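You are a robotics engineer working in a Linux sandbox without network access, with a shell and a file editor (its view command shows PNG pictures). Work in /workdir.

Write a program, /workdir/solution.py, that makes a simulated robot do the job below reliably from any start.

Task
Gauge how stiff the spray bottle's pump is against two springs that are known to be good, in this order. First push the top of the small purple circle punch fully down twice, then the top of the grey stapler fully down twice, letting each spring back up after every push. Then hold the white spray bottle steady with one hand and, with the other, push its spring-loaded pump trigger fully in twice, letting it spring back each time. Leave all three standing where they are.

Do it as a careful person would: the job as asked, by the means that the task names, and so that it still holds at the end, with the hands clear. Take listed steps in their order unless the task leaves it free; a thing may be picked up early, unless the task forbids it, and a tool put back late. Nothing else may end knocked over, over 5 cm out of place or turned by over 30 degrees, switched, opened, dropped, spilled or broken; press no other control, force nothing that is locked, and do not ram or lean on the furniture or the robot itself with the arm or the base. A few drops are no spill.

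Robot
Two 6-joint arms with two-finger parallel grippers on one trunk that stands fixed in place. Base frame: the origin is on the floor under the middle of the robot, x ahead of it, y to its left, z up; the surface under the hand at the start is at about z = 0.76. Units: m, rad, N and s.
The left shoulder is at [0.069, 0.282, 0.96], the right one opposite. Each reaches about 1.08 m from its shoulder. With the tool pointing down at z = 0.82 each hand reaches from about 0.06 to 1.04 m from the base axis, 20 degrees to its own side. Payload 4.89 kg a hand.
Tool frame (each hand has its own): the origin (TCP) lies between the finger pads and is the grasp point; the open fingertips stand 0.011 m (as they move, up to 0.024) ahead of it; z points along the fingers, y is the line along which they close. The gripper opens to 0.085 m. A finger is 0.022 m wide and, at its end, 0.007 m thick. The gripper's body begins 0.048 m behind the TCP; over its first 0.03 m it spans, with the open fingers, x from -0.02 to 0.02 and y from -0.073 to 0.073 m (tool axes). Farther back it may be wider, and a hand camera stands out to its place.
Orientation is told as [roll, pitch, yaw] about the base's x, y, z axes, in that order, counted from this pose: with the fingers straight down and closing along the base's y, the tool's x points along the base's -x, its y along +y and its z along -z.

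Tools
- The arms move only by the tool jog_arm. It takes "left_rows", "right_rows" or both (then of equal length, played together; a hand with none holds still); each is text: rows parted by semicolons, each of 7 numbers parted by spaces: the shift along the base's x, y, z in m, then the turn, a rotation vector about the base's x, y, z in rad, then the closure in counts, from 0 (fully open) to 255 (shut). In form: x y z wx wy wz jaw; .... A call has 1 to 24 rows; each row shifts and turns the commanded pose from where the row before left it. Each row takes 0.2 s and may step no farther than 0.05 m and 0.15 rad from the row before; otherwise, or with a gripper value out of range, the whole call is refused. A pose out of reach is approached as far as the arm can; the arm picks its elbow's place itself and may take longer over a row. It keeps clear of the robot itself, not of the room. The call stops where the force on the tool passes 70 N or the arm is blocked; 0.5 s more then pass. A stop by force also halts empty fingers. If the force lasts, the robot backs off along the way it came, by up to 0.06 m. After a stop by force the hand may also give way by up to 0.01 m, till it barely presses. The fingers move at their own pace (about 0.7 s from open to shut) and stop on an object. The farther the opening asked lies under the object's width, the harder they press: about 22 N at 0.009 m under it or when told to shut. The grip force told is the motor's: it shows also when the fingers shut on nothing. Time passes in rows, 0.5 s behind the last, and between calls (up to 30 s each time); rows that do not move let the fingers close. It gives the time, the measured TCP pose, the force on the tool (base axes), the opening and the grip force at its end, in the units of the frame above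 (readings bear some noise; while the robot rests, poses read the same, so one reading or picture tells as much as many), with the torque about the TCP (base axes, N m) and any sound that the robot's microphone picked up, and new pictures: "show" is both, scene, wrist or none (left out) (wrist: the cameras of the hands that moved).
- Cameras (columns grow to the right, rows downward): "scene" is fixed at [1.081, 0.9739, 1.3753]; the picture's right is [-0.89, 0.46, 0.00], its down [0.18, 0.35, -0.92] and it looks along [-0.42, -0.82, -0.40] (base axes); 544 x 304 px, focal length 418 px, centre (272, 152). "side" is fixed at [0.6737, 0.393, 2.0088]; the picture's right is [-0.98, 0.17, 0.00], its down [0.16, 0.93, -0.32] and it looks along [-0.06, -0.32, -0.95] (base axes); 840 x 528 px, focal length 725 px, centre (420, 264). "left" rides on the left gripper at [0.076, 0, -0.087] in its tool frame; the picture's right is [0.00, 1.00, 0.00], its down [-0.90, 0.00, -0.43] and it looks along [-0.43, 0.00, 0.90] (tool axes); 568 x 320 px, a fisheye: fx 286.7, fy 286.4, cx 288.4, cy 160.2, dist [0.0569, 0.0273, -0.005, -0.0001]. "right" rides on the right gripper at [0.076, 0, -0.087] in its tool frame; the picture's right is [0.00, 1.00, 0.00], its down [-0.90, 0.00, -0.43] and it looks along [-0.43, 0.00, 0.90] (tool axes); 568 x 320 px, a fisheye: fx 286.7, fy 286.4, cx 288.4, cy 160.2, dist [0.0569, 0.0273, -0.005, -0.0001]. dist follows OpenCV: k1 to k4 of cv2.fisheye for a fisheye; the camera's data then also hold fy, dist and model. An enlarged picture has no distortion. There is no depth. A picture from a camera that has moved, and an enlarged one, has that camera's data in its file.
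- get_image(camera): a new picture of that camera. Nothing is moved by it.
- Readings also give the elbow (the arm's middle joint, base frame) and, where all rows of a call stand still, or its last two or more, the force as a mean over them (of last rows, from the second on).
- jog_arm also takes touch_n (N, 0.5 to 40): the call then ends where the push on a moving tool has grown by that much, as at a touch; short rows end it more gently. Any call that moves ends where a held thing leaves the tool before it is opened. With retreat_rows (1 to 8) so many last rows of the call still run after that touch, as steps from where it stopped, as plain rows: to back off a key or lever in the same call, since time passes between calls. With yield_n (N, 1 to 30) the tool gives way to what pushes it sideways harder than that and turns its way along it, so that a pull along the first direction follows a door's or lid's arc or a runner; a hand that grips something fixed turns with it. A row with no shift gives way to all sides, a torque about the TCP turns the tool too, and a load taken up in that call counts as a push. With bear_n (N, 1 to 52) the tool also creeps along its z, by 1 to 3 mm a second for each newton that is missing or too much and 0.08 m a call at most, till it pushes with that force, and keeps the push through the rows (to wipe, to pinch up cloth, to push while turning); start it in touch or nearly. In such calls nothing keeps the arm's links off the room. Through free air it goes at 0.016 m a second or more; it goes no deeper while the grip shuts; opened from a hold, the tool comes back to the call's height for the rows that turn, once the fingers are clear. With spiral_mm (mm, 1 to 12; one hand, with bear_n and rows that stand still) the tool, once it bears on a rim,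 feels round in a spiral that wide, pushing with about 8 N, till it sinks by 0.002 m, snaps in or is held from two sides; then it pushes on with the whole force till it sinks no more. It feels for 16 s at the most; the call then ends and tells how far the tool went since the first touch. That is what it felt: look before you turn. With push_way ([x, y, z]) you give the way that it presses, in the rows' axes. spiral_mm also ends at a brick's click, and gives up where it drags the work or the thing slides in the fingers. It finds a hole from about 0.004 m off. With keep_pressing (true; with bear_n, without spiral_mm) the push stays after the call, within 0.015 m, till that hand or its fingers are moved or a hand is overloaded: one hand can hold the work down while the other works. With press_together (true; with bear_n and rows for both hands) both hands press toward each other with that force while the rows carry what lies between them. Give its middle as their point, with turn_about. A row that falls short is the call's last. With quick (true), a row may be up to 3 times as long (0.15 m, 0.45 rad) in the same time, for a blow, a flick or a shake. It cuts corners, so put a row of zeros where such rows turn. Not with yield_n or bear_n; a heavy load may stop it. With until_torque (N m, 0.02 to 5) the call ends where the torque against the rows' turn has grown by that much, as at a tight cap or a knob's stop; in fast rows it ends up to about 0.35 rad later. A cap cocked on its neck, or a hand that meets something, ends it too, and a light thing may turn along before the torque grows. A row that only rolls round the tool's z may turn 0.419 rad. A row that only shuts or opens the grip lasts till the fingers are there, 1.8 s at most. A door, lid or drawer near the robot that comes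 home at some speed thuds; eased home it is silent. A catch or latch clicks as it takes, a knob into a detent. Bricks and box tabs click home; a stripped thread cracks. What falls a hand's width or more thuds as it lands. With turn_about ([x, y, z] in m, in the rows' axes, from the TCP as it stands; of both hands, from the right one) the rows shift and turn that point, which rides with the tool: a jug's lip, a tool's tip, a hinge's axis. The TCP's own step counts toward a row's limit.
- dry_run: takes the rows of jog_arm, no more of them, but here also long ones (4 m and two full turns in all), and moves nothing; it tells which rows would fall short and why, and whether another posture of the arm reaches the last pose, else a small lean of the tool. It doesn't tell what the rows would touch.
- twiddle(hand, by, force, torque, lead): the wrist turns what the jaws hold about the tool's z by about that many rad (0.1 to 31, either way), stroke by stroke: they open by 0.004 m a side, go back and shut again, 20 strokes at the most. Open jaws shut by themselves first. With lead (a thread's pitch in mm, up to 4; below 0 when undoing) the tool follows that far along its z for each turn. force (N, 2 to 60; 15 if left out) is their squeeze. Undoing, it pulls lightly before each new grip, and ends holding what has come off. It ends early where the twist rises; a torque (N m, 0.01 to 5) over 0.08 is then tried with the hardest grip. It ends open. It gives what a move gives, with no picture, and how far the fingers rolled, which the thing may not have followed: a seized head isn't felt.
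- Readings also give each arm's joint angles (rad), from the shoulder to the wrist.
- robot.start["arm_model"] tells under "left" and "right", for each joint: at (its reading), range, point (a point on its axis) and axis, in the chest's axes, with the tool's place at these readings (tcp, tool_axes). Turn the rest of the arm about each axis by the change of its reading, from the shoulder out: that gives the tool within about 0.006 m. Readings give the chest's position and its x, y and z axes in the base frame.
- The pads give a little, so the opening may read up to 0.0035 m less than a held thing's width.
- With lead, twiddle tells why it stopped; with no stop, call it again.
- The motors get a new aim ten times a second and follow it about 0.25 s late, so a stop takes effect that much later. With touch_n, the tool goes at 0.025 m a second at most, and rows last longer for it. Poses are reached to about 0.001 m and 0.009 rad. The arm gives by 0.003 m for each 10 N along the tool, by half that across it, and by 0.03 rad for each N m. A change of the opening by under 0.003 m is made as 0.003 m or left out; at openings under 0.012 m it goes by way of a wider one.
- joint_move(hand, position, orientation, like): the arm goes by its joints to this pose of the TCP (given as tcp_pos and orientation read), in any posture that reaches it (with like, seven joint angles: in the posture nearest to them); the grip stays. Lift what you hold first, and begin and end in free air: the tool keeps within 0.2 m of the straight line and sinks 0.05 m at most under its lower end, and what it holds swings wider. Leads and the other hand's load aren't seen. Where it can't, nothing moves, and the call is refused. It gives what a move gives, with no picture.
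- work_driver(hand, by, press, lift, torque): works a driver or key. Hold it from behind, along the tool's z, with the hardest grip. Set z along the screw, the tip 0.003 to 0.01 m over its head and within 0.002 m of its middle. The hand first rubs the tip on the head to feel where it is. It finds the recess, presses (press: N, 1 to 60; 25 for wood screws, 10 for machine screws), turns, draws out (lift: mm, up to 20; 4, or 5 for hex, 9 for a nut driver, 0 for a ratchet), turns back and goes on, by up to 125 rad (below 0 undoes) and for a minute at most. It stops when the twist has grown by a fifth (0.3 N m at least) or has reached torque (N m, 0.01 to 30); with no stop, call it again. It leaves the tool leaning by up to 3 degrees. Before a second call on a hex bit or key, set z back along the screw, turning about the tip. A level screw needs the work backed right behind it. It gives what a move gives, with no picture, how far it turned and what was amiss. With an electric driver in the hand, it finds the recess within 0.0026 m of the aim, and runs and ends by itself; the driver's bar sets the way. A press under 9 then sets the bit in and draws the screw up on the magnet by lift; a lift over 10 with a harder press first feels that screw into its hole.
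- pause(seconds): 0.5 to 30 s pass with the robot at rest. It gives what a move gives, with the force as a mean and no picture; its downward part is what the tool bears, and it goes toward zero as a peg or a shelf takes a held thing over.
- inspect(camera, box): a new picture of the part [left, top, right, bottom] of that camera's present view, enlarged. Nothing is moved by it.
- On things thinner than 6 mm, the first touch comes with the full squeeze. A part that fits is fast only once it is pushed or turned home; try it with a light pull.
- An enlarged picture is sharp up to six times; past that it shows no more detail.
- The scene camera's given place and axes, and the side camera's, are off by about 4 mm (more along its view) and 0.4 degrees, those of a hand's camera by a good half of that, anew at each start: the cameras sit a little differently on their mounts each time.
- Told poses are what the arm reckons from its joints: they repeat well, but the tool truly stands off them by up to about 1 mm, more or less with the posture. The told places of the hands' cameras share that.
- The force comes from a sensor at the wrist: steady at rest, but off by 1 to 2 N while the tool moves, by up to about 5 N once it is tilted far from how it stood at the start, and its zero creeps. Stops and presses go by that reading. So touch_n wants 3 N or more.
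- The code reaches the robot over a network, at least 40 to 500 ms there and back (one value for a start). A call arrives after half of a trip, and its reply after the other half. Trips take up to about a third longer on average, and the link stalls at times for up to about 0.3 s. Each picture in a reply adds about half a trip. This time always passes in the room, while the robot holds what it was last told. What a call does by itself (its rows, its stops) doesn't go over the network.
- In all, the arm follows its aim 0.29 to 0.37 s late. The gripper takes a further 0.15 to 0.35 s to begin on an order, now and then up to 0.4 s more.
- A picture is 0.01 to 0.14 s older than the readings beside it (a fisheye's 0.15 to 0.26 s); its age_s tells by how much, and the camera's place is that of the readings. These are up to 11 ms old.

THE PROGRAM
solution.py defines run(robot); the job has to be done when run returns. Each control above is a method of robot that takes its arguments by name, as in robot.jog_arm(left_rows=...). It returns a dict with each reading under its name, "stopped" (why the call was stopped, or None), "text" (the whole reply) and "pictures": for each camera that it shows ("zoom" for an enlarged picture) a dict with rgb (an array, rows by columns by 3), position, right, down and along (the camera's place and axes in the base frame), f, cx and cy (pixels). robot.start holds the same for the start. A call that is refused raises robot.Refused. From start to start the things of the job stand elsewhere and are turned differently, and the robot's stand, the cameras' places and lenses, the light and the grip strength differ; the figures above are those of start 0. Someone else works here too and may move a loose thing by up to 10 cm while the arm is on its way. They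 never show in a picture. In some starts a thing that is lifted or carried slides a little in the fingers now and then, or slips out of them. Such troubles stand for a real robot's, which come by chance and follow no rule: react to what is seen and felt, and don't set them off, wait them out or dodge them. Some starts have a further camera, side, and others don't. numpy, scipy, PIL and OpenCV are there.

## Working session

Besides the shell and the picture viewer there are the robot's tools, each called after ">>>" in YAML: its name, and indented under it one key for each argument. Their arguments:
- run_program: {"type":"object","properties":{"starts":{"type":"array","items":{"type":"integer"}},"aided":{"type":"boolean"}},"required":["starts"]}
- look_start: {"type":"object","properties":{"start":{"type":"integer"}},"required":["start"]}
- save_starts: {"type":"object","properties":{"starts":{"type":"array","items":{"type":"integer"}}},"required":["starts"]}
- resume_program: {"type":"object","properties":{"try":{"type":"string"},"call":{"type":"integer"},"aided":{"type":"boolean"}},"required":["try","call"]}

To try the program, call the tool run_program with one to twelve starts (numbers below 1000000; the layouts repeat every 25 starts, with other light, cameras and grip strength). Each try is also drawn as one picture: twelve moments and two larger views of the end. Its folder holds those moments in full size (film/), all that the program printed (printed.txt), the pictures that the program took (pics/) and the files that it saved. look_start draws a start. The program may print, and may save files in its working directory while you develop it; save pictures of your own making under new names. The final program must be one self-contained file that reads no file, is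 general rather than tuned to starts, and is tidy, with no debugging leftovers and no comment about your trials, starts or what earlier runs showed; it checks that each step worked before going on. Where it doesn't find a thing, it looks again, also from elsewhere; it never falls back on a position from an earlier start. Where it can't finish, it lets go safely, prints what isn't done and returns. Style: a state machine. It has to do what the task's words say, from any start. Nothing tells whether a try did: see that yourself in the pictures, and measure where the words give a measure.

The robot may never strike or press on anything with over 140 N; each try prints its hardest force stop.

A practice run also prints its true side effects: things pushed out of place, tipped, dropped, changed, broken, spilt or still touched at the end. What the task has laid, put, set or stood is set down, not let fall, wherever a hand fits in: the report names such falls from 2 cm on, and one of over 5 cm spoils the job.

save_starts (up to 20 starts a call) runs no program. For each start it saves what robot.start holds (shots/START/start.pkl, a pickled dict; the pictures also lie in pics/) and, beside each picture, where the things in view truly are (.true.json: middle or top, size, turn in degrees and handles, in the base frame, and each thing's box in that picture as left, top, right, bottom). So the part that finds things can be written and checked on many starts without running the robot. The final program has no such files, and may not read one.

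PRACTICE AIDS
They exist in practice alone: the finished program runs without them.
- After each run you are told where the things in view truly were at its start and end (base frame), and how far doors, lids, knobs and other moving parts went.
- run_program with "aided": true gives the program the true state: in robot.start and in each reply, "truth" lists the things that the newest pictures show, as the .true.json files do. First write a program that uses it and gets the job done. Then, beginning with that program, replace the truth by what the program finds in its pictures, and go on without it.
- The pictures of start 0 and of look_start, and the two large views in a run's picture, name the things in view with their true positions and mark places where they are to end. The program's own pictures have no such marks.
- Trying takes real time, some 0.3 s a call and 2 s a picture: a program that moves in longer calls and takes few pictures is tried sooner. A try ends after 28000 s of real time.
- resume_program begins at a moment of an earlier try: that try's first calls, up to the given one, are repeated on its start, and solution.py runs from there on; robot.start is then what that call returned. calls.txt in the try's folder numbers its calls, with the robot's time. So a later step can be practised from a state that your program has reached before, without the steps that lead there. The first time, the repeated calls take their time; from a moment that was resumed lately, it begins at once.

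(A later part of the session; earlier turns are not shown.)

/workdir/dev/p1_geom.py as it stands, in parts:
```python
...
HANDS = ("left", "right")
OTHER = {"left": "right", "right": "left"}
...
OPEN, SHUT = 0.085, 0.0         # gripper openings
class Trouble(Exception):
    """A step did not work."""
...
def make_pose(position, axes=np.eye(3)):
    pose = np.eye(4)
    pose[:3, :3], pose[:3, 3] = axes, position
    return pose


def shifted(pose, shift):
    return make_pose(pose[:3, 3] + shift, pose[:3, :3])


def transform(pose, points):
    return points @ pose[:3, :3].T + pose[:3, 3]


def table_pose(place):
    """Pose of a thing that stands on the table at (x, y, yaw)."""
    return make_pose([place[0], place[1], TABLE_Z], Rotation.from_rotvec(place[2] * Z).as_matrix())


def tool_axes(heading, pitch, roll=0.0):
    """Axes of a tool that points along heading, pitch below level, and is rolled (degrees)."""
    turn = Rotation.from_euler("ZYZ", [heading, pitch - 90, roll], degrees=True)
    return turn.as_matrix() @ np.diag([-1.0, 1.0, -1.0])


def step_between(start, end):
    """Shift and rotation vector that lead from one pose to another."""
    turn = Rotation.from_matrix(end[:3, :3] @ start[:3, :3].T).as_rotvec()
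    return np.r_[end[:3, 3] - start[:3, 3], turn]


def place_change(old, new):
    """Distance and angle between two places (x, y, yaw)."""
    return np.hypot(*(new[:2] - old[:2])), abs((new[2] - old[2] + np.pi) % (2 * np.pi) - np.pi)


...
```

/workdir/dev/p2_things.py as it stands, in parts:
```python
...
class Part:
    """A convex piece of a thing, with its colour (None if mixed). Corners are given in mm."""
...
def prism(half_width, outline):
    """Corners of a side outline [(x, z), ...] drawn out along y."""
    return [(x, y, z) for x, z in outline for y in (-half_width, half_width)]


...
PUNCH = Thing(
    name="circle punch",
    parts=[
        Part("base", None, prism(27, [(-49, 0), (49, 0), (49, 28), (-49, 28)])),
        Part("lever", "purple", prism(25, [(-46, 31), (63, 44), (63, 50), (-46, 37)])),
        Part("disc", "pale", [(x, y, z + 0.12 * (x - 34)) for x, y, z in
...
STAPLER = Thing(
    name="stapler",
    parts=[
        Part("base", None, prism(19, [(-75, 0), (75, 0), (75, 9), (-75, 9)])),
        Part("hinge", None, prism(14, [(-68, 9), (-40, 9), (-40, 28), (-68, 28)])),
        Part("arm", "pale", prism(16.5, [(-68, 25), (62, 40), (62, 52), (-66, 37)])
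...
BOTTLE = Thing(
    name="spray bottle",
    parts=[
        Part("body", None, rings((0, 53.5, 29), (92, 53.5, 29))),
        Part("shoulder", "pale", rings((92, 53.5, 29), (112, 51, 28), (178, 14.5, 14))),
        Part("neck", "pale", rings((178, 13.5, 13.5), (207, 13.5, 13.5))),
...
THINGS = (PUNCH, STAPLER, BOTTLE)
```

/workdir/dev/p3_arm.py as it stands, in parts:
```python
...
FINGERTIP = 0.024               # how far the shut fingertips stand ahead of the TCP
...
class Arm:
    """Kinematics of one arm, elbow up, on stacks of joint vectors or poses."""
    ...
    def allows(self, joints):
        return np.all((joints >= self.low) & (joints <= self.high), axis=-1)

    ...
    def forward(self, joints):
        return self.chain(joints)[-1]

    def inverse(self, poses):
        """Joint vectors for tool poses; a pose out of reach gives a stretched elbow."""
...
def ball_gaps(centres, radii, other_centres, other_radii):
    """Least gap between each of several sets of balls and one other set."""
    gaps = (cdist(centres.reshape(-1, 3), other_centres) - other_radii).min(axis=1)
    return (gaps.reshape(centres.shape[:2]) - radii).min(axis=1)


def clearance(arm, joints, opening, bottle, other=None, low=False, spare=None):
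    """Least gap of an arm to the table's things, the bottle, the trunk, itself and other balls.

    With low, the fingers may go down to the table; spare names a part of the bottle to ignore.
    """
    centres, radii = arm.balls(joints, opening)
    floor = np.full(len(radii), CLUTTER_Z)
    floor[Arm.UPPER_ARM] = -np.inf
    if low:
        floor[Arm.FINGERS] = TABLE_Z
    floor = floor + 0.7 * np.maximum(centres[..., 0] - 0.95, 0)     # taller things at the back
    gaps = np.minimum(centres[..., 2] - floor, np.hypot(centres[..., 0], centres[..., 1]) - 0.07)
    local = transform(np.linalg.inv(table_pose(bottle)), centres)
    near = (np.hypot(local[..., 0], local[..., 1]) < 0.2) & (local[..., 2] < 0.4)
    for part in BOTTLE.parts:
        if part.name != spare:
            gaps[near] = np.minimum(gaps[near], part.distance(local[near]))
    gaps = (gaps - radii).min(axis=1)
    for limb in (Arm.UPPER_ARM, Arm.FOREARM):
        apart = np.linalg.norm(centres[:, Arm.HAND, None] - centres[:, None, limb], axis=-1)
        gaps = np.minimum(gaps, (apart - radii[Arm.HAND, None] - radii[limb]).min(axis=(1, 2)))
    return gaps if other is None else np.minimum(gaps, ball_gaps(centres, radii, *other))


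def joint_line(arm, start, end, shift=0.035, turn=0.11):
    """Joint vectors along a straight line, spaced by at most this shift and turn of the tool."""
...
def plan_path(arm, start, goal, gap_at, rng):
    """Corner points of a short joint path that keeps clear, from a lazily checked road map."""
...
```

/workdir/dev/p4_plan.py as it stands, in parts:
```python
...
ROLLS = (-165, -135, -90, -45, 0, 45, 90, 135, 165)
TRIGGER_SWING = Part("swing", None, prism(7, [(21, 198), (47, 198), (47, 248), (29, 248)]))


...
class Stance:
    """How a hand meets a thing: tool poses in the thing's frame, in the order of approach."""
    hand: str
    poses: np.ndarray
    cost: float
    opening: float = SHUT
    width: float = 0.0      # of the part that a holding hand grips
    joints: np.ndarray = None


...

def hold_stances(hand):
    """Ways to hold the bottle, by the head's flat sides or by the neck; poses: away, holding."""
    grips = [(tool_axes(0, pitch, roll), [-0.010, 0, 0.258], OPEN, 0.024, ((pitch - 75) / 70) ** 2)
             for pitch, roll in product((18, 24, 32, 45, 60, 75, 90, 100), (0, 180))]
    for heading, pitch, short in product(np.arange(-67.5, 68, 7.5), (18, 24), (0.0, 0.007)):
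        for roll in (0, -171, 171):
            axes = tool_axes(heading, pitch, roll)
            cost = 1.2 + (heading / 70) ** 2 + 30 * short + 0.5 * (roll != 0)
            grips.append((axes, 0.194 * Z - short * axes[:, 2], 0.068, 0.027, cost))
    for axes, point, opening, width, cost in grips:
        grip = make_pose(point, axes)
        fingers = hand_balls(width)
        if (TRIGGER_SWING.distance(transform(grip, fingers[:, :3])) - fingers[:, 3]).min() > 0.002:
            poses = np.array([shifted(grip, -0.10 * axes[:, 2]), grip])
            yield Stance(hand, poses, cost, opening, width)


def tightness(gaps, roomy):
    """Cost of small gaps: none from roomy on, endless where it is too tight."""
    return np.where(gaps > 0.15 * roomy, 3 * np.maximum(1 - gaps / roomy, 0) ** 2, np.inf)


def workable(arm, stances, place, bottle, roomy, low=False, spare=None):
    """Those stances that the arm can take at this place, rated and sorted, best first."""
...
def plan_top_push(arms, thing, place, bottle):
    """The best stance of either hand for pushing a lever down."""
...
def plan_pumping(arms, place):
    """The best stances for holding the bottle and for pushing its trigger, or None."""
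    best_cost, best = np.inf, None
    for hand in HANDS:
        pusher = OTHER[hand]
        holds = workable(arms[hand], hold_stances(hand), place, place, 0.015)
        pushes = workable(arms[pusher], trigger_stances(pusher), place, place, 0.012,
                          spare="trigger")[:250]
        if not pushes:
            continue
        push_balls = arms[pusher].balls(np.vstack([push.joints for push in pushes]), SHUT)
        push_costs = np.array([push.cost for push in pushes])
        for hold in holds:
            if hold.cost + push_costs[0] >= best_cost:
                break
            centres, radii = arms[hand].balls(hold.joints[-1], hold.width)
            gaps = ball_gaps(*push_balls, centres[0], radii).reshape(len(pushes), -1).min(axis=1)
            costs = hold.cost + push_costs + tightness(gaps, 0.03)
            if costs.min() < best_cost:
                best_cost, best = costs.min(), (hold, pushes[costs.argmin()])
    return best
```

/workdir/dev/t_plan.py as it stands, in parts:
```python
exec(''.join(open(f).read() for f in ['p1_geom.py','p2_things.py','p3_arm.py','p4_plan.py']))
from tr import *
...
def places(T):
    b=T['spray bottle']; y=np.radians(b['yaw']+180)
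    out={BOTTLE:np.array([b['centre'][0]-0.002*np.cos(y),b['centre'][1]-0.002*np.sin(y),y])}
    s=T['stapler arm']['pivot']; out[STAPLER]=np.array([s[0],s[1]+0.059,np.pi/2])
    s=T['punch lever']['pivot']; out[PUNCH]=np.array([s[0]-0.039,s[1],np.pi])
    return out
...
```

View /workdir/dev/v.png

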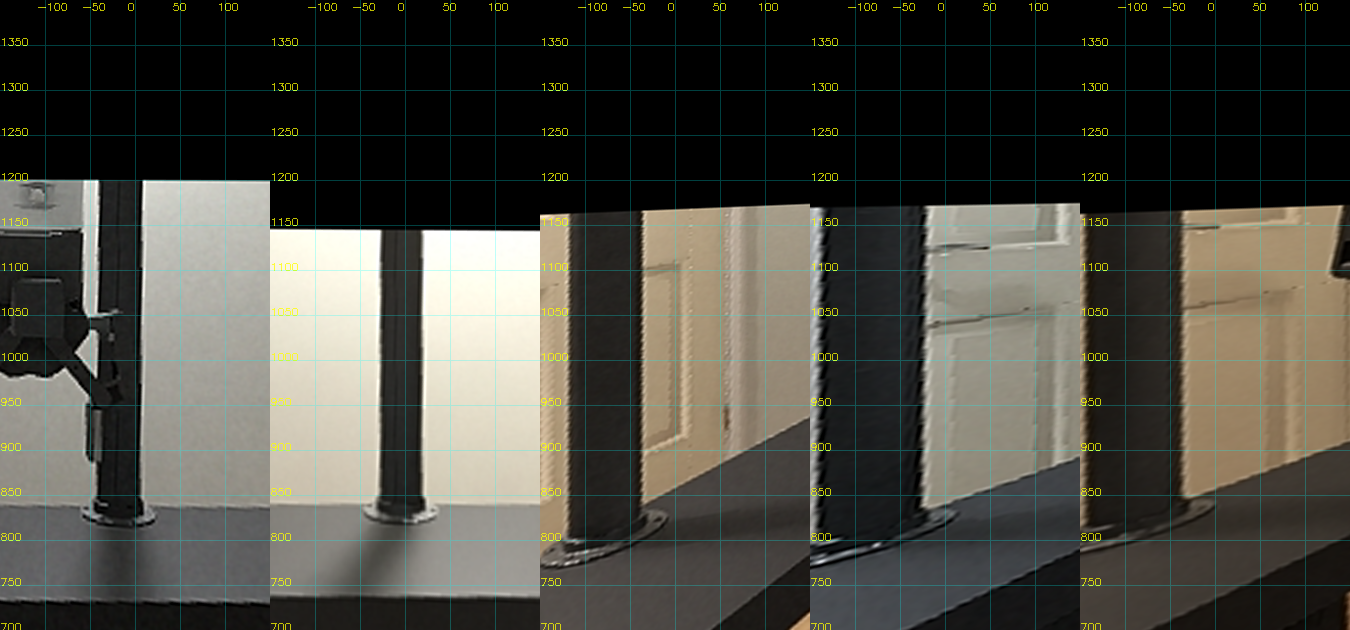

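```bash
cd /workdir/dev; python3 - <<'E'
s=open('p3_arm.py').read()
s=s.replace('''    gaps = np.minimum(centres[..., 2] - floor, np.hypot(centres[..., 0], centres[..., 1]) - 0.07)
''','''    to_post = np.hypot(centres[..., 0] + 0.08, centres[..., 1]) - 0.045
    gaps = np.minimum(centres[..., 2] - floor, to_post)
''')
open('p3_arm.py','w').write(s)
s=open('p4_plan.py').read()
a=s.index('def hold_stances'); b=s.index('def tightness')
s=s[:a]+'''def hold_stances(hand):
    """Ways to hold the bottle by the flat sides of its head; poses: away, near, holding."""
    for pitch, roll in product((18, 24, 32, 45, 60, 75, 90, 100), (0, 180)):
        axes = tool_axes(0, pitch, roll)
        grip = make_pose([-0.010, 0, 0.258], axes)
        poses = np.array([shifted(grip, -back * axes[:, 2]) for back in (0.13, 0.055, 0)])
        yield Stance(hand, poses, ((pitch - 75) / 70) ** 2, OPEN)


'''+s[b:]
s=s.replace('''TRIGGER_SWING = Part("swing", None, prism(7, [(21, 198), (47, 198), (47, 248), (29, 248)]))
''','''HEAD_WIDTH = 0.024
''').replace('''    width: float = 0.0      # of the part that a holding hand grips
''','').replace('hold.width','HEAD_WIDTH')
s=s.rstrip('\n')+'''


def plan_carry(arms, start, end):
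    """The best stance for holding the bottle at one place that also serves at another."""
    choices = []
    for hand in HANDS:
        for hold in workable(arms[hand], hold_stances(hand), start, start, 0.015):
            for there in workable(arms[hand], [Stance(hand, hold.poses, 0, OPEN)], end, end, 0.015):
                if abs(abs(there.joints[-1, 5] - hold.joints[-1, 5])) < 2.6:
                    choices.append((hold.cost + there.cost, hold))
    return min(choices, key=lambda choice: choice[0])[1] if choices else None


def plan_nearer_place(arms, places):
    """A spot close to an awkwardly placed bottle where both hands can work on it."""
    start = places[BOTTLE]
    way = places[PUNCH][:2] - start[:2]             # the strip up to the punch is free
    to_far_arm = max((arm.base[:2] - start[:2] for arm in arms.values()), key=np.linalg.norm)
    facing = (np.arctan2(to_far_arm[1], to_far_arm[0]) - start[2] + np.pi) % (2 * np.pi) - np.pi
    for size in range(1, 8):
        shift = min(0.03 * size, max(np.linalg.norm(way) - 0.18, 0)) * way / np.linalg.norm(way)
        place = start + np.r_[shift, np.clip(facing, -0.3 * size, 0.3 * size)]
        pair = plan_pumping(arms, place)
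        if pair and pair[0].cost + pair[1].cost < 2.5 and plan_carry(arms, start, place):
            return place
    raise Trouble("the hands cannot both get at the spray bottle")


'''
s=s.replace('abs(abs(there.joints[-1, 5] - hold.joints[-1, 5]))','abs(there.joints[-1, 5] - hold.joints[-1, 5])')
open('p4_plan.py','w').write(s)
E
cat > p6_rig.py <<'E'
# ---------------------------------------------------------------------------- the robot

def rows_text(steps, opening):
    jaw = round(255 * (1 - opening / OPEN))
    return ";".join(" ".join(f"{value:.5f}" for value in step) + f" {jaw}" for step in steps)


class Rig:
    """The robot's controls and its latest readings."""

    def __init__(self, robot):
        self.robot = robot
        self.readings = dict(robot.start)
        self.arms = {hand: Arm(hand, robot.start) for hand in HANDS}
        self.opening = dict.fromkeys(HANDS, OPEN)
        self.rng = np.random.default_rng(0)

    def pose(self, hand):
        turn = Rotation.from_euler("xyz", self.readings[f"{hand}_orientation"]).as_matrix()
        return make_pose(self.readings[f"{hand}_tcp_pos"], turn @ tool_axes(0, 90))

    def joints(self, hand):
        return self.arms[hand].inverse(self.pose(hand))

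    def width(self, hand):
        return self.readings[f"{hand}_grip_width"]

    def force(self, hand):
        return np.array(self.readings.get(f"{hand}_mean force") or self.readings[f"{hand}_ft_force"])

    def balls(self, hand):
        centres, radii = self.arms[hand].balls(self.joints(hand), min(self.width(hand), OPEN))
        return centres[0], radii

    def jog(self, steps, **options):
        """Play steps {hand: rows}; tells why the motion stopped early, or None."""
        for first in range(0, len(next(iter(steps.values()))), 24):
            rows = {f"{hand}_rows": rows_text(own[first:first + 24], self.opening[hand])
                    for hand, own in steps.items()}
            reply = self.robot.jog_arm(**rows, **options)
            self.take_readings(reply)
            if reply["stopped"]:
                return reply["stopped"]
        return None

    def take_readings(self, reply):
        self.readings = {name: value for name, value in self.readings.items() if "mean" not in name}
        self.readings.update(reply)

    def rest(self):
        self.take_readings(self.robot.pause(seconds=0.6))

    def set_opening(self, hand, opening):
        if opening != self.opening[hand]:
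            self.opening[hand] = opening
            self.jog({hand: np.zeros((7, 6))})

    def glide(self, hand, target, pace=0.025, **options):
        """Move a hand straight to a pose, by pace per row, and check that it got there."""
        for _ in range(3):
            step = step_between(self.pose(hand), target)
            shift, turn = np.linalg.norm(step[:3]), np.linalg.norm(step[3:])
            if shift < 0.0015 and turn < 0.015:
                return
            count = int(max(shift / pace, turn / (4 * pace))) + 1
            if self.jog({hand: np.tile(step / count, (count, 1))}, **options):
                raise Trouble(f"the {hand} hand met something on its way")
        step = step_between(self.pose(hand), target)
        if np.linalg.norm(step[:3]) > 0.005 or np.linalg.norm(step[3:]) > 0.04:
            raise Trouble(f"the {hand} hand did not reach its pose")

    def travel(self, hand, target, bottle):
        """Move a hand to a pose on a path clear of the bottle and of the other arm."""
        arm, other = self.arms[hand], self.balls(OTHER[hand])

        def gap_at(joints):
            return clearance(arm, joints, self.opening[hand], bottle, other)

        goal = arm.inverse(target)
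        if not arm.allows(goal) or gap_at(goal)[0] < 0:
            raise Trouble(f"the {hand} hand's goal is blocked")
        for corner in plan_path(arm, self.joints(hand), goal, gap_at, self.rng):
            poses = arm.forward(joint_line(arm, self.joints(hand), corner))
            if self.jog({hand: [step_between(a, b) for a, b in zip(poses, poses[1:])]}):
                raise Trouble(f"the {hand} arm was stopped on its way")
            if np.linalg.norm(step_between(self.pose(hand), poses[-1])[:3]) > 0.02:
                raise Trouble(f"the {hand} arm fell short on its way")
        self.glide(hand, target)

    def view(self, hand):
        picture = self.robot.get_image(camera=hand)["pictures"][hand]
        return View(hand, picture, [self.balls(each) for each in HANDS])

    def enlarged(self, view, points):
        """A sharper view of the region round these points."""
        box = view.box_round(points)
        picture = self.robot.inspect(camera=view.hand, box=box)["pictures"]["zoom"]
        return View(view.hand, picture, [self.balls(each) for each in HANDS])


# ---------------------------------------------------------------------------- pushing a spring

@dataclass
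class Push:
    """What one full push felt like."""
    travel: float
    end_force: float
    stiffness: float


def read_push(depths, forces, stroke):
    """The Push that these readings show, or None while the end stop has not been felt."""
    depths, forces = np.array(depths), np.array(forces)
    free = np.flatnonzero(forces < 1.0)
    first = free[-1] + 1 if len(free) else 0
    at_stop = np.flatnonzero(depths > depths[-1] - 0.001)[0]
    if first >= at_stop or forces[-1] - forces[at_stop] < 5.0:
        return None
    travel = depths[-1] - (depths[first] + depths[max(first - 1, 0)]) / 2
    if travel < 0.6 * stroke:
        return None
    spring = slice(first + (at_stop - first) // 3, at_stop)
    if spring.stop - spring.start < 2:
        spring = slice(first, at_stop + 1)
    slope, offset = np.polyfit(depths[spring], forces[spring], 1)
    return Push(travel, offset + slope * depths[-1], slope)


def push_spring(rig, hand, way, reach, stroke, holder=None):
    """Push along way in small steps up to the end stop, then go back the same way.

    A holding hand leans against the push so that what it holds stays still, and the depth
    is counted from that hand.
    """
    hands = [hand, holder] if holder else [hand]
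    rig.rest()
    zero, origin = rig.force(hand), {each: rig.pose(each) for each in hands}
    tip_at_start = transform(origin[hand], FINGERTIP * Z)
    made = {each: [] for each in hands}
    depths, forces, push = [0.0], [0.0], None
    while push is None and depths[-1] < reach and forces[-1] < PUSH_LIMIT and len(depths) < 50:
        made[hand].append(np.r_[PUSH_STEP * way, 0, 0, 0])
        if holder:
            drift = step_between(rig.pose(holder), origin[holder])
            made[holder].append(np.r_[0.8 * np.clip(drift[:2], -0.002, 0.002), 0, 0, 0, 0])
        if rig.jog({each: [made[each][-1], *np.zeros((2, 6))] for each in hands}):
            raise Trouble(f"the {hand} hand was stopped while pushing")
        tip = transform(rig.pose(hand), FINGERTIP * Z)
        if holder:
            tip = transform(origin[holder] @ np.linalg.inv(rig.pose(holder)), tip)
        depths.append((tip - tip_at_start) @ way)
        forces.append((zero - rig.force(hand)) @ way)
        push = read_push(depths, forces, stroke)
    rig.jog({each: -np.array(made[each][::-1]) for each in hands})
    rig.rest()
    DBG('depth',np.round(np.array(depths)*1000,1).tolist()); DBG('force',np.round(forces,1).tolist())
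    if holder: DBG('holder made',np.round(np.sum(made[holder],0)[:3]*1000,1),'drift',np.round(drift*1000,1))
    return push, abs((zero - rig.force(hand)) @ way) < 2.0


E
sed -i 's/^OPEN, SHUT = .*/&\nPUSH_STEP, PUSH_LIMIT = 0.0017, 36.0/' p1_geom.py
cat > p7_job.py <<'E'
# ---------------------------------------------------------------------------- the job

PUSHES_WANTED = 2
SETBACKS_ALLOWED = 10

# Where the hands look down from: (x, y, z, heading) for the left hand and for the right one.
LOOKOUTS = (((0.56, 0.20, 1.28, 0), (0.56, -0.28, 1.28, 0)),
            ((0.64, 0.08, 1.22, 20), (0.64, -0.44, 1.22, -20)),
            ((0.46, 0.32, 1.30, -20), (0.46, -0.12, 1.30, 20)))
# Where an idle hand waits, from near to far; the left hand's places are mirrored.
WAITING_PLACES = ((0.52, -0.42, 1.30, 0), (0.45, -0.62, 1.32, 0), (0.30, -0.78, 1.32, -30))


class Moved(Trouble):
    """A thing is no longer where it was seen."""


def overhead_pose(x, y, z, heading):
    return make_pose([x, y, z], tool_axes(heading, 90))


class Job:
    """The state machine. Each state is a method that does one step and returns the next state."""

    def __init__(self, robot):
        self.rig = Rig(robot)
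        self.arms = self.rig.arms
        self.places = {}                                # thing: (x, y, yaw)
        self.pushes = {thing: [] for thing in THINGS}
        self.way_out = {hand: [] for hand in HANDS}     # poses that a hand came in by
        self.holder = None
        self.trigger_stance = None
        self.bottle_home = None                         # set while the bottle stands elsewhere
        self.setbacks = 0
        self.checked = False

    def run(self):
        state = self.lift_hands
        while state:
            try:
                DBG('STATE',state.__name__,self.rig.readings['clock'])
                state = state()
            except (Trouble, self.rig.robot.Refused) as trouble:
                print(f"{state.__name__}: {trouble}")
                self.setbacks += 1
                if state == self.give_up:
                    state = None
                else:
                    state = self.recover if self.setbacks <= SETBACKS_ALLOWED else self.give_up
        self.report()

    # States

    def lift_hands(self):
        """Go straight up, over the height of the bottle."""
        for hand in HANDS:
            pose = self.rig.pose(hand)
            self.rig.glide(hand, shifted(pose, max(1.16 - pose[2, 3], 0) * Z))
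        return self.survey

    def survey(self):
        self.find_things()
        return self.choose_step

    def choose_step(self):
        for thing, state in ((PUNCH, self.push_punch), (STAPLER, self.push_stapler),
                             (BOTTLE, self.hold_bottle)):
            if len(self.pushes[thing]) < PUSHES_WANTED:
                return state
        return self.final_check if self.bottle_home is None else self.put_bottle_back

    def push_punch(self):
        self.push_from_above(PUNCH)
        return self.choose_step

    def push_stapler(self):
        self.push_from_above(STAPLER)
        return self.choose_step

    def hold_bottle(self):
        pair = plan_pumping(self.arms, self.places[BOTTLE])
        if pair is None:
            return self.fetch_bottle
        hold, self.trigger_stance = pair
        DBG('hold',hold,'push',self.trigger_stance)
        self.grip_bottle(hold)
        return self.push_trigger

    def push_trigger(self):
        stance = self.trigger_stance
        away, ready, _ = table_pose(self.places[BOTTLE]) @ stance.poses
        self.rig.set_opening(stance.hand, SHUT)
        self.rig.travel(stance.hand, away, self.places[BOTTLE])
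        self.advance(stance.hand, ready)
        self.push_repeatedly(BOTTLE, stance)
        return self.let_go

    def let_go(self):
        self.withdraw()
        return self.choose_step

    def fetch_bottle(self):
        """Bring a bottle that one hand cannot reach just far enough in."""
        place = plan_nearer_place(self.arms, self.places)
        self.carry_bottle(place)
        return self.survey

    def put_bottle_back(self):
        self.carry_bottle(self.bottle_home)
        self.bottle_home = None
        return self.choose_step

    def final_check(self):
        """With both hands clear, see that all three things stand upright."""
        self.find_things()
        self.checked = True
        return None

    def recover(self):
        self.withdraw()
        return self.survey

    def give_up(self):
        self.withdraw()
        self.go_to_lookout(LOOKOUTS[0])
        return None

    # Looking

    def go_to_lookout(self, lookout):
        bottle = self.places.get(BOTTLE, np.array([2.0, 0.0, 0.0]))
        goals = {hand: overhead_pose(*spot) for hand, spot in zip(HANDS, lookout)}

        def room_at_goal(hand):
            balls = self.arms[hand].balls(self.arms[hand].inverse(goals[hand]), OPEN)
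            return ball_gaps(*balls, *self.rig.balls(OTHER[hand]))[0]

        for hand in sorted(HANDS, key=room_at_goal, reverse=True):
            self.rig.travel(hand, goals[hand], bottle)
            self.rig.set_opening(hand, OPEN)

    #EYES

    # Moving in and out

    def make_room(self, stance):
        """Take the idle hand out of the working arm's way."""
        idle = OTHER[stance.hand]
        working = self.arms[stance.hand].balls(stance.joints, stance.opening)
        arm, here = self.arms[idle], self.rig.pose(idle)
        waits = [overhead_pose(x, -arm.side * y, z, -arm.side * heading)
                 for x, y, z, heading in WAITING_PLACES]
        for pose in ([here] if here[2, 3] > 1.2 else []) + waits:
            centres, radii = arm.balls(arm.inverse(pose), OPEN)
            if ball_gaps(*working, centres[0], radii).min() > 0.09:
                break
        if pose is not here:
            self.rig.travel(idle, pose, self.places[BOTTLE])

    def advance(self, hand, target, careful=True):
        """A straight move towards a thing, noted so that the hand can go back the same way."""
        self.way_out[hand].append(self.rig.pose(hand))
        self.rig.glide(hand, target, **({"pace": 0.005, "touch_n": 8} if careful else {}))

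    def approach(self, thing, stance):
        """Go through a stance's first three poses, and look again before each further move."""
        hand = stance.hand
        self.make_room(stance)
        self.rig.set_opening(hand, stance.opening)
        self.rig.travel(hand, table_pose(self.places[thing]) @ stance.poses[0], self.places[BOTTLE])
        for stage in (1, 2):
            self.look_again(thing, hand)
            target = table_pose(self.places[thing]) @ stance.poses[stage]
            self.advance(hand, target, careful=stage == 2)

    def withdraw(self):
        """Back both hands out the way they came; a holding hand lets go last."""
        for hand in sorted(HANDS, key=lambda each: each == self.holder):
            if hand == self.holder:
                self.rig.set_opening(hand, OPEN)
                if self.rig.width(hand) < 0.07:
                    self.rig.rest()
                self.holder = None
            while self.way_out[hand]:
                self.rig.glide(hand, self.way_out[hand].pop(), pace=0.015)

    # Working

    def push_from_above(self, thing):
        stance = plan_top_push(self.arms, thing, self.places[thing], self.places[BOTTLE])
        DBG('top',stance)
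        self.approach(thing, stance)
        self.push_repeatedly(thing, stance)
        self.withdraw()

    def push_repeatedly(self, thing, stance):
        way = table_pose(self.places[thing])[:3, :3] @ thing.push_way
        reach = np.linalg.norm(stance.poses[-1, :3, 3] - stance.poses[-2, :3, 3]) + 0.009
        while len(self.pushes[thing]) < PUSHES_WANTED:
            push, released = push_spring(self.rig, stance.hand, way, reach, thing.stroke, self.holder)
            DBG(push,released)
            if push is None:
                raise Trouble(f"the {thing.name} did not give and stop as a spring does")
            self.pushes[thing].append(push)
            if not released:
                raise Trouble(f"the fingers did not come off the {thing.name}")

    def grip_bottle(self, stance):
        hand = stance.hand
        self.approach(BOTTLE, stance)
        self.look_again(BOTTLE, hand)
        self.holder = hand
        self.rig.set_opening(hand, SHUT)
        self.rig.rest()
        DBG('grip',self.rig.width(hand),self.rig.readings[hand+'_finger_force'],self.rig.force(hand))
        if abs(self.rig.width(hand) - HEAD_WIDTH) > 0.005:
            raise Trouble("the fingers did not close on the bottle's head")
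        # The jaws have centred and squared the head, so they now tell where it is sideways.
        seen = self.places[BOTTLE]
        held = self.rig.pose(hand) @ np.linalg.inv(stance.poses[-1])
        yaw = np.arctan2(-held[0, 1], held[1, 1])
        across = np.array([-np.sin(yaw), np.cos(yaw)])
        offset = (self.rig.pose(hand)[:2, 3] - seen[:2]) @ across
        self.places[BOTTLE] = np.r_[seen[:2] + offset * across, yaw]

    def carry_bottle(self, place):
        """Lift the bottle a little, move it to a place and set it down there."""
        stance = plan_carry(self.arms, self.places[BOTTLE], place)
        if stance is None:
            raise Trouble("no hand can carry the spray bottle")
        hand = stance.hand
        self.grip_bottle(stance)
        if self.bottle_home is None:
            self.bottle_home = self.places[BOTTLE]
        start = self.rig.pose(hand)
        move = table_pose(place) @ np.linalg.inv(table_pose(self.places[BOTTLE]))
        try:
            self.rig.glide(hand, shifted(start, 0.006 * Z), pace=0.003)
            self.rig.glide(hand, shifted(move @ start, 0.006 * Z), pace=0.008)
        finally:
            here = self.rig.pose(hand)
            drop = here[2, 3] - start[2, 3]
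            self.rig.jog({hand: np.tile(np.r_[-drop / 6 * Z, 0, 0, 0], (6, 1))}, touch_n=8)
            moved = self.rig.pose(hand) @ np.linalg.inv(start)
            self.way_out[hand] = [moved @ pose for pose in self.way_out[hand]]
        self.places[BOTTLE] = place
        self.withdraw()

    def report(self):
        for thing in THINGS:
            pushes = self.pushes[thing]
            if pushes:
                travel, force, stiffness = np.mean(
                    [(push.travel, push.end_force, push.stiffness) for push in pushes], axis=0)
                print(f"{thing.name}: {len(pushes)} full pushes of {1000 * travel:.0f} mm, "
                      f"{force:.1f} N when fully in, {stiffness / 1000:.2f} N/mm")
            if len(pushes) < PUSHES_WANTED:
                print(f"Not done: {PUSHES_WANTED - len(pushes)} of the {thing.name}'s pushes.")
        if self.bottle_home is not None:
            print("Not done: the spray bottle is not back in its place.")
        if not self.checked:
            print("Not done: the last check that all three things stand upright.")


def run(robot):
    Job(robot).run()
E
cat > p5_stub.py <<'E'
import pickle
class View:
    def __init__(self, hand, picture, balls):
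        self.hand, self.picture, self.balls = hand, picture, balls
    def project(self, P):
        c=self.picture
        d=P-c['position']; x=d@c['right']; y=d@c['down']; z=d@c['along']
        r=np.hypot(x,y); th=np.arctan2(r,z); k=c['dist']; t2=th*th
        td=th*(1+t2*(k[0]+t2*(k[1]+t2*(k[2]+t2*k[3])))); s=td/np.maximum(r,1e-9)
        return np.stack([c['cx']+c['f']*x*s,c['cy']+c['fy']*y*s],-1)
    def box_round(self, points):
        uv=self.project(points); lo=np.clip(uv.min(0)-14,0,[538,290]); hi=np.clip(uv.max(0)+14,lo+30,[568,320])
        return [int(v) for v in (*lo,*hi)]
E
cat > eyes_stub.py <<'E'
    def truth(self):
        T={t['name']:t for t in self.rig.robot.last_truth}
        out={}
        if 'spray bottle' in T:
            b=T['spray bottle']; y=np.radians(b['yaw']+180)
            out[BOTTLE]=np.array([b['centre'][0]-0.002*np.cos(y),b['centre'][1]-0.002*np.sin(y),y])
        if 'stapler' in T: b=T['stapler']; out[STAPLER]=np.array([*b['centre'][:2],np.radians(b['yaw']+180)])
        if 'circle punch' in T: b=T['circle punch']; out[PUNCH]=np.array([*b['centre'][:2],np.radians(b['yaw']-90)])
        elif 'punch lever' in T: b=T['punch lever']; y=np.arctan2(b['axis'][1],b['axis'][0])-np.pi/2; out[PUNCH]=np.array([b['pivot'][0]+0.039*np.cos(y),b['pivot'][1]+0.039*np.sin(y),y])
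        for t,p in out.items():
            if t in self.places and place_change(self.places[t],p)[0]>0.01: print('MOVED',t.name,self.places[t],p,self.rig.readings['clock'])
        return out
    def record(self,tag,view):
        self.places.update(self.truth())
        self.nrec=getattr(self,'nrec',0)+1
        pickle.dump(dict(tag=tag,hand=view.hand,picture=view.picture,balls=view.balls,places={t.name:p for t,p in self.places.items()}),open('rec%02d.pkl'%self.nrec,'wb'))
    def find_things(self):
        self.go_to_lookout(LOOKOUTS[0])
        if self.places and all(len(p)==2 for p in self.pushes.values()): return
        views=[]
        for h in HANDS:
            views.append(self.rig.view(h)); self.record('wide',views[-1])
        for t in THINGS:
            for v in views:
                self.record('zoom '+t.name,self.rig.enlarged(v,transform(table_pose(self.places[t]),t.corners)))
    def look_again(self,thing,hand):
        old=dict(self.places)
        self.record('near '+thing.name,self.rig.view(hand))
        self.record('idle '+thing.name,self.rig.view(OTHER[hand]))
        for t in THINGS:
            if place_change(old[t],self.places[t])[0]>0.012: raise Moved(t.name+' moved')
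E
cat > dbg.py <<'E'
def DBG(*a):
    def f(x):
        if isinstance(x,Stance):
            z=x.poses[-1][:3,2]; return '%s hd%4.0f pit%3.0f q=%s c%.2f'%(x.hand,np.degrees(np.arctan2(z[1],z[0])),np.degrees(-np.arcsin(z[2])),np.round(x.joints[-1],2),x.cost)
        return x
    print('#',*map(f,a))
class Spy:
    def __init__(s,r): s.r=r; s.start=r.start; s.Refused=r.Refused; s.last_truth=r.start.get('truth',[])
    def __getattr__(s,n):
        def call(**k):
            o=getattr(s.r,n)(**k)
            if o.get('pictures') and 'truth' in o: s.last_truth=o['truth']
            for line in o['text'].split('\n'):
                if any(w in line for w in ('short','stopped','sound','reach','heard')): print('#!',n,line[:250])
            return o
        return call
_run=run
def run(robot): _run(Spy(robot))
E
cat > mk_aided.sh <<'E'
cd /workdir/dev
python3 - <<'P'
r=lambda f:open(f).read()
open('../solution.py','w').write(r('p1_geom.py')+r('p2_things.py')+r('p3_arm.py')+r('p4_plan.py')+r('p5_stub.py')+r('p6_rig.py')+r('p7_job.py').replace('    #EYES\n',r('eyes_stub.py'))+r('dbg.py'))
P
E
sh mk_aided.sh; cd ..; python3 -c "import solution"
```

```text
(no output)
```

>>> run_program:
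  starts: [4]
  aided: true

```text
start 4: the program crashed; ended at 8 s after 8 calls; force stops 0; side effects: none; picture: runs/006_start4/film.png
truly, at the start (base frame, m): punch lever middle [0.702, -0.05, 0.801], turned to -0.0 degrees (shut 0.0, open 8.0); stapler arm middle [0.705, 0.148, 0.801], turned to -0.0 degrees (shut 0.0, open 9.0); spray bottle middle [0.609, -0.523, 0.895], turned 17.0 degrees; spray bottle trigger middle [0.573, -0.533, 0.985], turned to -0.0 degrees (shut 0.0, open 20.0); stapler middle [0.705, 0.15, 0.776], turned -90.0 degrees; circle punch middle [0.705, -0.05, 0.775], turned -90.0 degrees; pulpboard coaster middle [0.835, -0.49, 0.761], turned -88.0 degrees; swing-out ruler middle [0.869, -0.212, 0.773], turned to 0.0 degrees (shut 88.0, open 0.0); rubber stamp middle [0.922, -0.505, 0.773], turned -81.0 degrees; bone folder middle [0.893, 0.222, 0.763], turned -4.0 degrees; paper offcut middle [0.955, -0.371, 0.76], its own corners [[0.891, -0.366, 0.76], [0.929, -0.43, 0.76], [1.019, -0.376, 0.76], [0.981, -0.312, 0.76]], 100% lying open; note card middle [0.832, -0.635, 0.76], its own corners [[0.797, -0.57, 0.76], [0.79, -0.697, 0.76], [0.867, -0.701, 0.76], [0.873, -0.574, 0.76]], 100% lying open; folded paper slip middle [0.967, -0.351, 0.769], its own corners [[0.924, -0.332, 0.762], [0.959, -0.398, 0.762], [0.961, -0.397, 0.763], [0.926, -0.331, 0.763]], 52% lying open; folded scrap paper middle [0.963, -0.362, 0.763], its own corners [[0.904, -0.339, 0.76], [0.956, -0.425, 0.76], [0.956, -0.425, 0.761], [0.905, -0.339, 0.761]], 51% lying open; rubber stamp middle [0.907, -0.588, 0.773], turned -111.0 degrees
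truly, at the end (base frame, m): punch lever middle [0.702, -0.05, 0.801], turned to -0.0 degrees (shut 0.0, open 8.0); stapler arm middle [0.705, 0.148, 0.801], turned to -0.0 degrees (shut 0.0, open 9.0); spray bottle middle [0.609, -0.523, 0.895], turned 17.0 degrees; spray bottle trigger middle [0.573, -0.533, 0.985], turned to -0.0 degrees (shut 0.0, open 20.0)
truly, parts that move: punch lever turns from 0 (shut) to 8 (open) degrees: -0 at the start, -0 to -0 on the way, -0 at the end; stapler arm turns from 0 (shut) to 9 (open) degrees: -0 at the start, -0 to -0 on the way, -0 at the end; spray bottle trigger turns from 0 (shut) to 20 (open) degrees: -0 at the start, -0 to -0 on the way, -0 at the end; swing-out ruler turns from 88 (shut) to 0 (open) degrees: 0 at the start, 0 to 0 on the way, 0 at the end
# STATE lift_hands 0.0
# STATE survey 3.5
Traceback (most recent call last):
  File "solution.py", line 985, in run
    def run(robot): _run(Spy(robot))
                    ~~~~^^^^^^^^^^^^
  File "solution.py", line 967, in run
    Job(robot).run()
    ~~~~~~~~~~~~~~^^
  File "solution.py", line 713, in run
    state = state()
  File "solution.py", line 733, in survey
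    self.find_things()
    ~~~~~~~~~~~~~~~~^^
  File "solution.py", line 837, in find_things
    self.record('zoom '+t.name,self.rig.enlarged(v,transform(table_pose(self.places[t]),t.corners)))
                                                                        ~~~~~~~~~~~^^^
KeyError: Thing(name='stapler', parts=[<<run_path>.Part object at 0x7f83a47710f0>, <<run_path>.Part object at 0x7f83a47715b0>, <<run_path>.Part object at 0x7f83a46ddfd0>], colours={'pale': 1.0}, key=('pale', array([0.  , 0.  , 0.05])), push_point=array([0.043 , 0.    , 0.0565]), push_way=array([-0., -0., -1.]), stroke=0.014)
```

```bash
cd /workdir/dev; python3 -c "
import pickle,cv2,numpy as np,glob
R=[pickle.load(open(f,'rb')) for f in sorted(glob.glob('../runs/006_start4/rec*.pkl'))]
for r in R: print(r['tag'],r['places'].keys(),r['picture']['rgb'].shape,{k:v for k,v in r['picture'].items() if k in('f','cx','cy','along')})
cv2.imwrite('v.png',np.hstack([r['picture']['rgb'] for r in R[:2]])[:,:,::-1])
"
```

```text
wide dict_keys(['spray bottle', 'circle punch']) (320, 568, 3) {'along': array([ 0.43  , -0.0012, -0.9029]), 'f': 286.7, 'cx': 288.4, 'cy': 160.2}
wide dict_keys(['spray bottle', 'circle punch']) (320, 568, 3) {'along': array([ 0.4306, -0.0036, -0.9025]), 'f': 286.7, 'cx': 288.4, 'cy': 160.2}
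zoom circle punch dict_keys(['spray bottle', 'circle punch']) (568, 568, 3) {'along': array([ 0.43  , -0.0012, -0.9029]), 'f': 2024.4, 'cx': 1120.9, 'cy': 478.3}
zoom circle punch dict_keys(['spray bottle', 'circle punch']) (568, 568, 3) {'along': array([ 0.4304, -0.0035, -0.9026]), 'f': 2040.7, 'cx': -496.6, 'cy': 485.7}
```

View /workdir/dev/v.png

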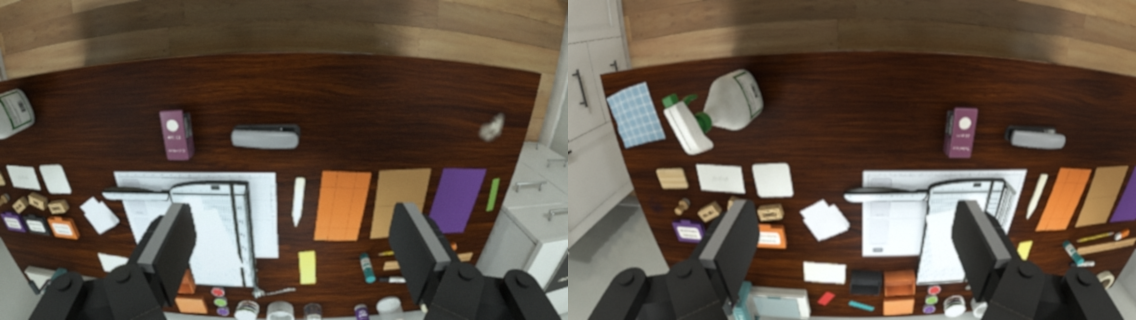

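```bash
cd /workdir/dev; python3 - <<'E'
s=open('eyes_stub.py').read()
s=s.replace("""        if 'circle punch' in T:""","""        elif 'stapler arm' in T: b=T['stapler arm']; y=np.arctan2(b['axis'][1],b['axis'][0])-np.pi/2; out[STAPLER]=np.array([b['pivot'][0]+0.059*np.cos(y),b['pivot'][1]+0.059*np.sin(y),y])
        if 'circle punch' in T:""")
open('eyes_stub.py','w').write(s)
E
sh mk_aided.sh
```

```text
(no output)
```

>>> run_program:
  starts: [4]
  aided: true

```text
start 4: the program ran to its end; ended at 284 s after 182 calls; force stops 0; side effects: none; picture: runs/007_start4/film.png
truly, at the start (base frame, m): punch lever middle [0.702, -0.05, 0.801], turned to -0.0 degrees (shut 0.0, open 8.0); stapler arm middle [0.705, 0.148, 0.801], turned to -0.0 degrees (shut 0.0, open 9.0); spray bottle middle [0.609, -0.523, 0.895], turned 17.0 degrees; spray bottle trigger middle [0.573, -0.533, 0.985], turned to -0.0 degrees (shut 0.0, open 20.0); stapler middle [0.705, 0.15, 0.776], turned -90.0 degrees; circle punch middle [0.705, -0.05, 0.775], turned -90.0 degrees; pulpboard coaster middle [0.835, -0.49, 0.761], turned -88.0 degrees; swing-out ruler middle [0.869, -0.212, 0.773], turned to 0.0 degrees (shut 88.0, open 0.0); rubber stamp middle [0.922, -0.505, 0.773], turned -81.0 degrees; bone folder middle [0.893, 0.222, 0.763], turned -4.0 degrees; paper offcut middle [0.955, -0.371, 0.76], its own corners [[0.891, -0.366, 0.76], [0.929, -0.43, 0.76], [1.019, -0.376, 0.76], [0.981, -0.312, 0.76]], 100% lying open; note card middle [0.832, -0.635, 0.76], its own corners [[0.797, -0.57, 0.76], [0.79, -0.697, 0.76], [0.867, -0.701, 0.76], [0.873, -0.574, 0.76]], 100% lying open; folded paper slip middle [0.967, -0.351, 0.769], its own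 corners [[0.924, -0.332, 0.762], [0.959, -0.398, 0.762], [0.961, -0.397, 0.763], [0.926, -0.331, 0.763]], 52% lying open; folded scrap paper middle [0.963, -0.362, 0.763], its own corners [[0.904, -0.339, 0.76], [0.956, -0.425, 0.76], [0.956, -0.425, 0.761], [0.905, -0.339, 0.761]], 51% lying open; rubber stamp middle [0.907, -0.588, 0.773], turned -111.0 degrees
truly, at the end (base frame, m): punch lever middle [0.703, -0.05, 0.801], turned to -0.0 degrees (shut 0.0, open 8.0); stapler arm middle [0.705, 0.147, 0.801], turned to -0.0 degrees (shut 0.0, open 9.0); spray bottle middle [0.612, -0.523, 0.895], turned 17.0 degrees; spray bottle trigger middle [0.577, -0.534, 0.985], turned to -0.0 degrees (shut 0.0, open 20.0)
truly, parts that move: punch lever turns from 0 (shut) to 8 (open) degrees: -0 at the start, -0 to 8.5 on the way, -0 at the end; stapler arm turns from 0 (shut) to 9 (open) degrees: -0 at the start, -0 to 9 on the way, -0 at the end; spray bottle trigger turns from 0 (shut) to 20 (open) degrees: -0 at the start, -0 to 20 on the way, -0 at the end; swing-out ruler turns from 88 (shut) to 0 (open) degrees: 0 at the start, 0 to 0 on the way, 0 at the end; clear guide rail turns from 0 (shut) to 92 (open) degrees: 91 at the start, 91 to 91 on the way, 91 at the end; punch ram slides from 0 (shut) to 11 (open) mm: -0 at the start, -0 to -0 on the way, -0 at the end
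 16.5, 18.7, 22.1]
# Push(travel=np.float64(0.010549460006705036), end_force=np.float64(17.37137550399372), stiffness=np.float64(1132.0933508851676)) True
# STATE choose_step 88.5
# STATE push_stapler 88.5
# top left hd   0 pit 90 q=[0.14 0.64 1.56 2.2  1.57 0.14] c0.00
#! jog_arm heard: thud
# depth [0.0, 1.2, 3.1, 5.1, 6.1, 7.6, 9.5, 10.4, 12.5, 14.1, 15.7, 17.3, 18.5, 20.4, 21.3, 21.5, 21.4]
# force [0.0, 0.1, 0.3, 0.5, 1.6, 1.8, 2.0, 2.3, 2.8, 3.3, 3.6, 3.7, 4.3, 4.7, 5.3, 8.9, 12.8]
# Push(travel=np.float64(0.015800281997648435), end_force=np.float64(4.89805417416676), stiffness=np.float64(233.88163742052842)) True
#! jog_arm heard: thud
# depth [0.0, 0.9, 2.9, 5.0, 6.0, 7.2, 9.3, 10.5, 12.3, 14.0, 15.3, 16.9, 18.3, 19.5, 21.0, 21.0, 21.1]
# force [0.0, 0.1, 0.3, 0.5, 1.6, 2.1, 2.6, 3.0, 3.6, 3.8, 4.1, 4.7, 5.1, 5.0, 6.1, 9.2, 13.2]
# Push(travel=np.float64(0.015600155998414966), end_force=np.float64(5.573527710168142), stiffness=np.float64(238.73639807944852)) True
# STATE choose_step 159.6
# STATE hold_bottle 159.6
# hold right hd   0 pit 75 q=[-0.35  0.32  1.49  1.59  1.73 -0.63] c0.01 push left hd 112 pit 18 q=[0.98 1.41 0.35 3.01 1.67 0.03] c1.28
# grip 0.0239 43.4 [-0.13 -0.09  0.78]
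# STATE push_trigger 176.8
#! jog_arm heard: click
# depth [0.0, 2.3, 4.1, 6.0, 7.8, 9.4, 10.4, 12.5, 14.3, 14.3, 15.0, 15.7, 17.2, 18.1, 18.9, 20.3, 21.8, 23.1, 24.3, 24.9, 24.8, 25.2]
# force [0.0, 0.0, 0.1, 0.2, -0.1, -0.3, -0.3, -0.1, -0.2, 2.0, 5.1, 6.3, 6.8, 7.7, 8.6, 9.5, 9.9, 10.8, 11.5, 12.9, 15.1, 17.7]
# holder made [-3.4 -0.6  0. ] drift [-0.3  0.1 -0.5 -1.4 11.1 -2.5]
# Push(travel=np.float64(0.010943285416063174), end_force=np.float64(12.36351433789909), stiffness=np.float64(649.0757275579055)) True
#! jog_arm heard: click
# depth [0.0, 1.8, 2.8, 4.8, 6.7, 7.7, 9.6, 12.0, 12.7, 14.2, 14.2, 14.7, 16.0, 17.4, 19.1, 19.2, 21.5, 22.1, 23.0, 24.7, 24.7, 24.7]
# force [0.0, 0.0, 0.1, 0.0, -0.1, -0.1, 0.1, 0.1, 0.1, 1.8, 4.7, 6.7, 7.6, 8.5, 9.4, 9.9, 10.5, 10.9, 11.0, 12.1, 14.0, 17.8]
# holder made [-3.5 -0.3  0. ] drift [-1.   0.1 -0.2  0.7  4.4 -3.5]
# Push(travel=np.float64(0.011239322964861017), end_force=np.float64(12.061737067456102), stiffness=np.float64(483.5584287633972)) True
# STATE let_go 263.5
# STATE choose_step 271.6
# STATE final_check 271.6
circle punch: 2 full pushes of 11 mm, 17.2 N when fully in, 1.13 N/mm
stapler: 2 full pushes of 16 mm, 5.2 N when fully in, 0.24 N/mm
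spray bottle: 2 full pushes of 11 mm, 12.2 N when fully in, 0.57 N/mm
```

```bash
cd /workdir; head -16 runs/007_start4/printed.txt | cut -c1-220
```

```text
# STATE lift_hands 0.0
# STATE survey 3.5
# STATE choose_step 7.1
# STATE push_punch 7.1
# top left hd   0 pit 90 q=[ 0.48  0.83  1.23  2.06  1.57 -0.3 ] c0.00
#! jog_arm heard: click
# depth [0.0, 1.9, 3.8, 5.5, 7.0, 8.0, 8.1, 9.1, 10.1, 11.0, 12.2, 13.4, 14.4, 15.4, 16.2, 17.2, 18.4, 18.4, 18.5]
# force [0.0, 0.1, 0.0, 0.0, 0.1, 1.3, 4.7, 6.2, 7.4, 8.6, 10.1, 11.4, 12.1, 13.4, 14.5, 15.5, 17.2, 21.0, 23.2]
# Push(travel=np.float64(0.01099907601070288), end_force=np.float64(16.968225033485208), stiffness=np.float64(1120.8301325996024)) True
#! jog_arm heard: click
# depth [0.0, 1.6, 3.4, 5.4, 7.0, 7.7, 7.8, 8.9, 9.8, 10.9, 12.1, 13.1, 14.1, 15.2, 16.0, 17.1, 17.8, 17.9]
# force [0.0, 0.3, 0.5, 0.6, 0.9, 2.4, 5.4, 7.1, 8.2, 9.4, 11.0, 12.0, 13.0, 14.2, 15.3, 16.5, 18.7, 22.1]
# Push(travel=np.float64(0.010549460006705036), end_force=np.float64(17.37137550399372), stiffness=np.float64(1132.0933508851676)) True
# STATE choose_step 88.5
# STATE push_stapler 88.5
# top left hd   0 pit 90 q=[0.14 0.64 1.56 2.2  1.57 0.14] c0.00
```

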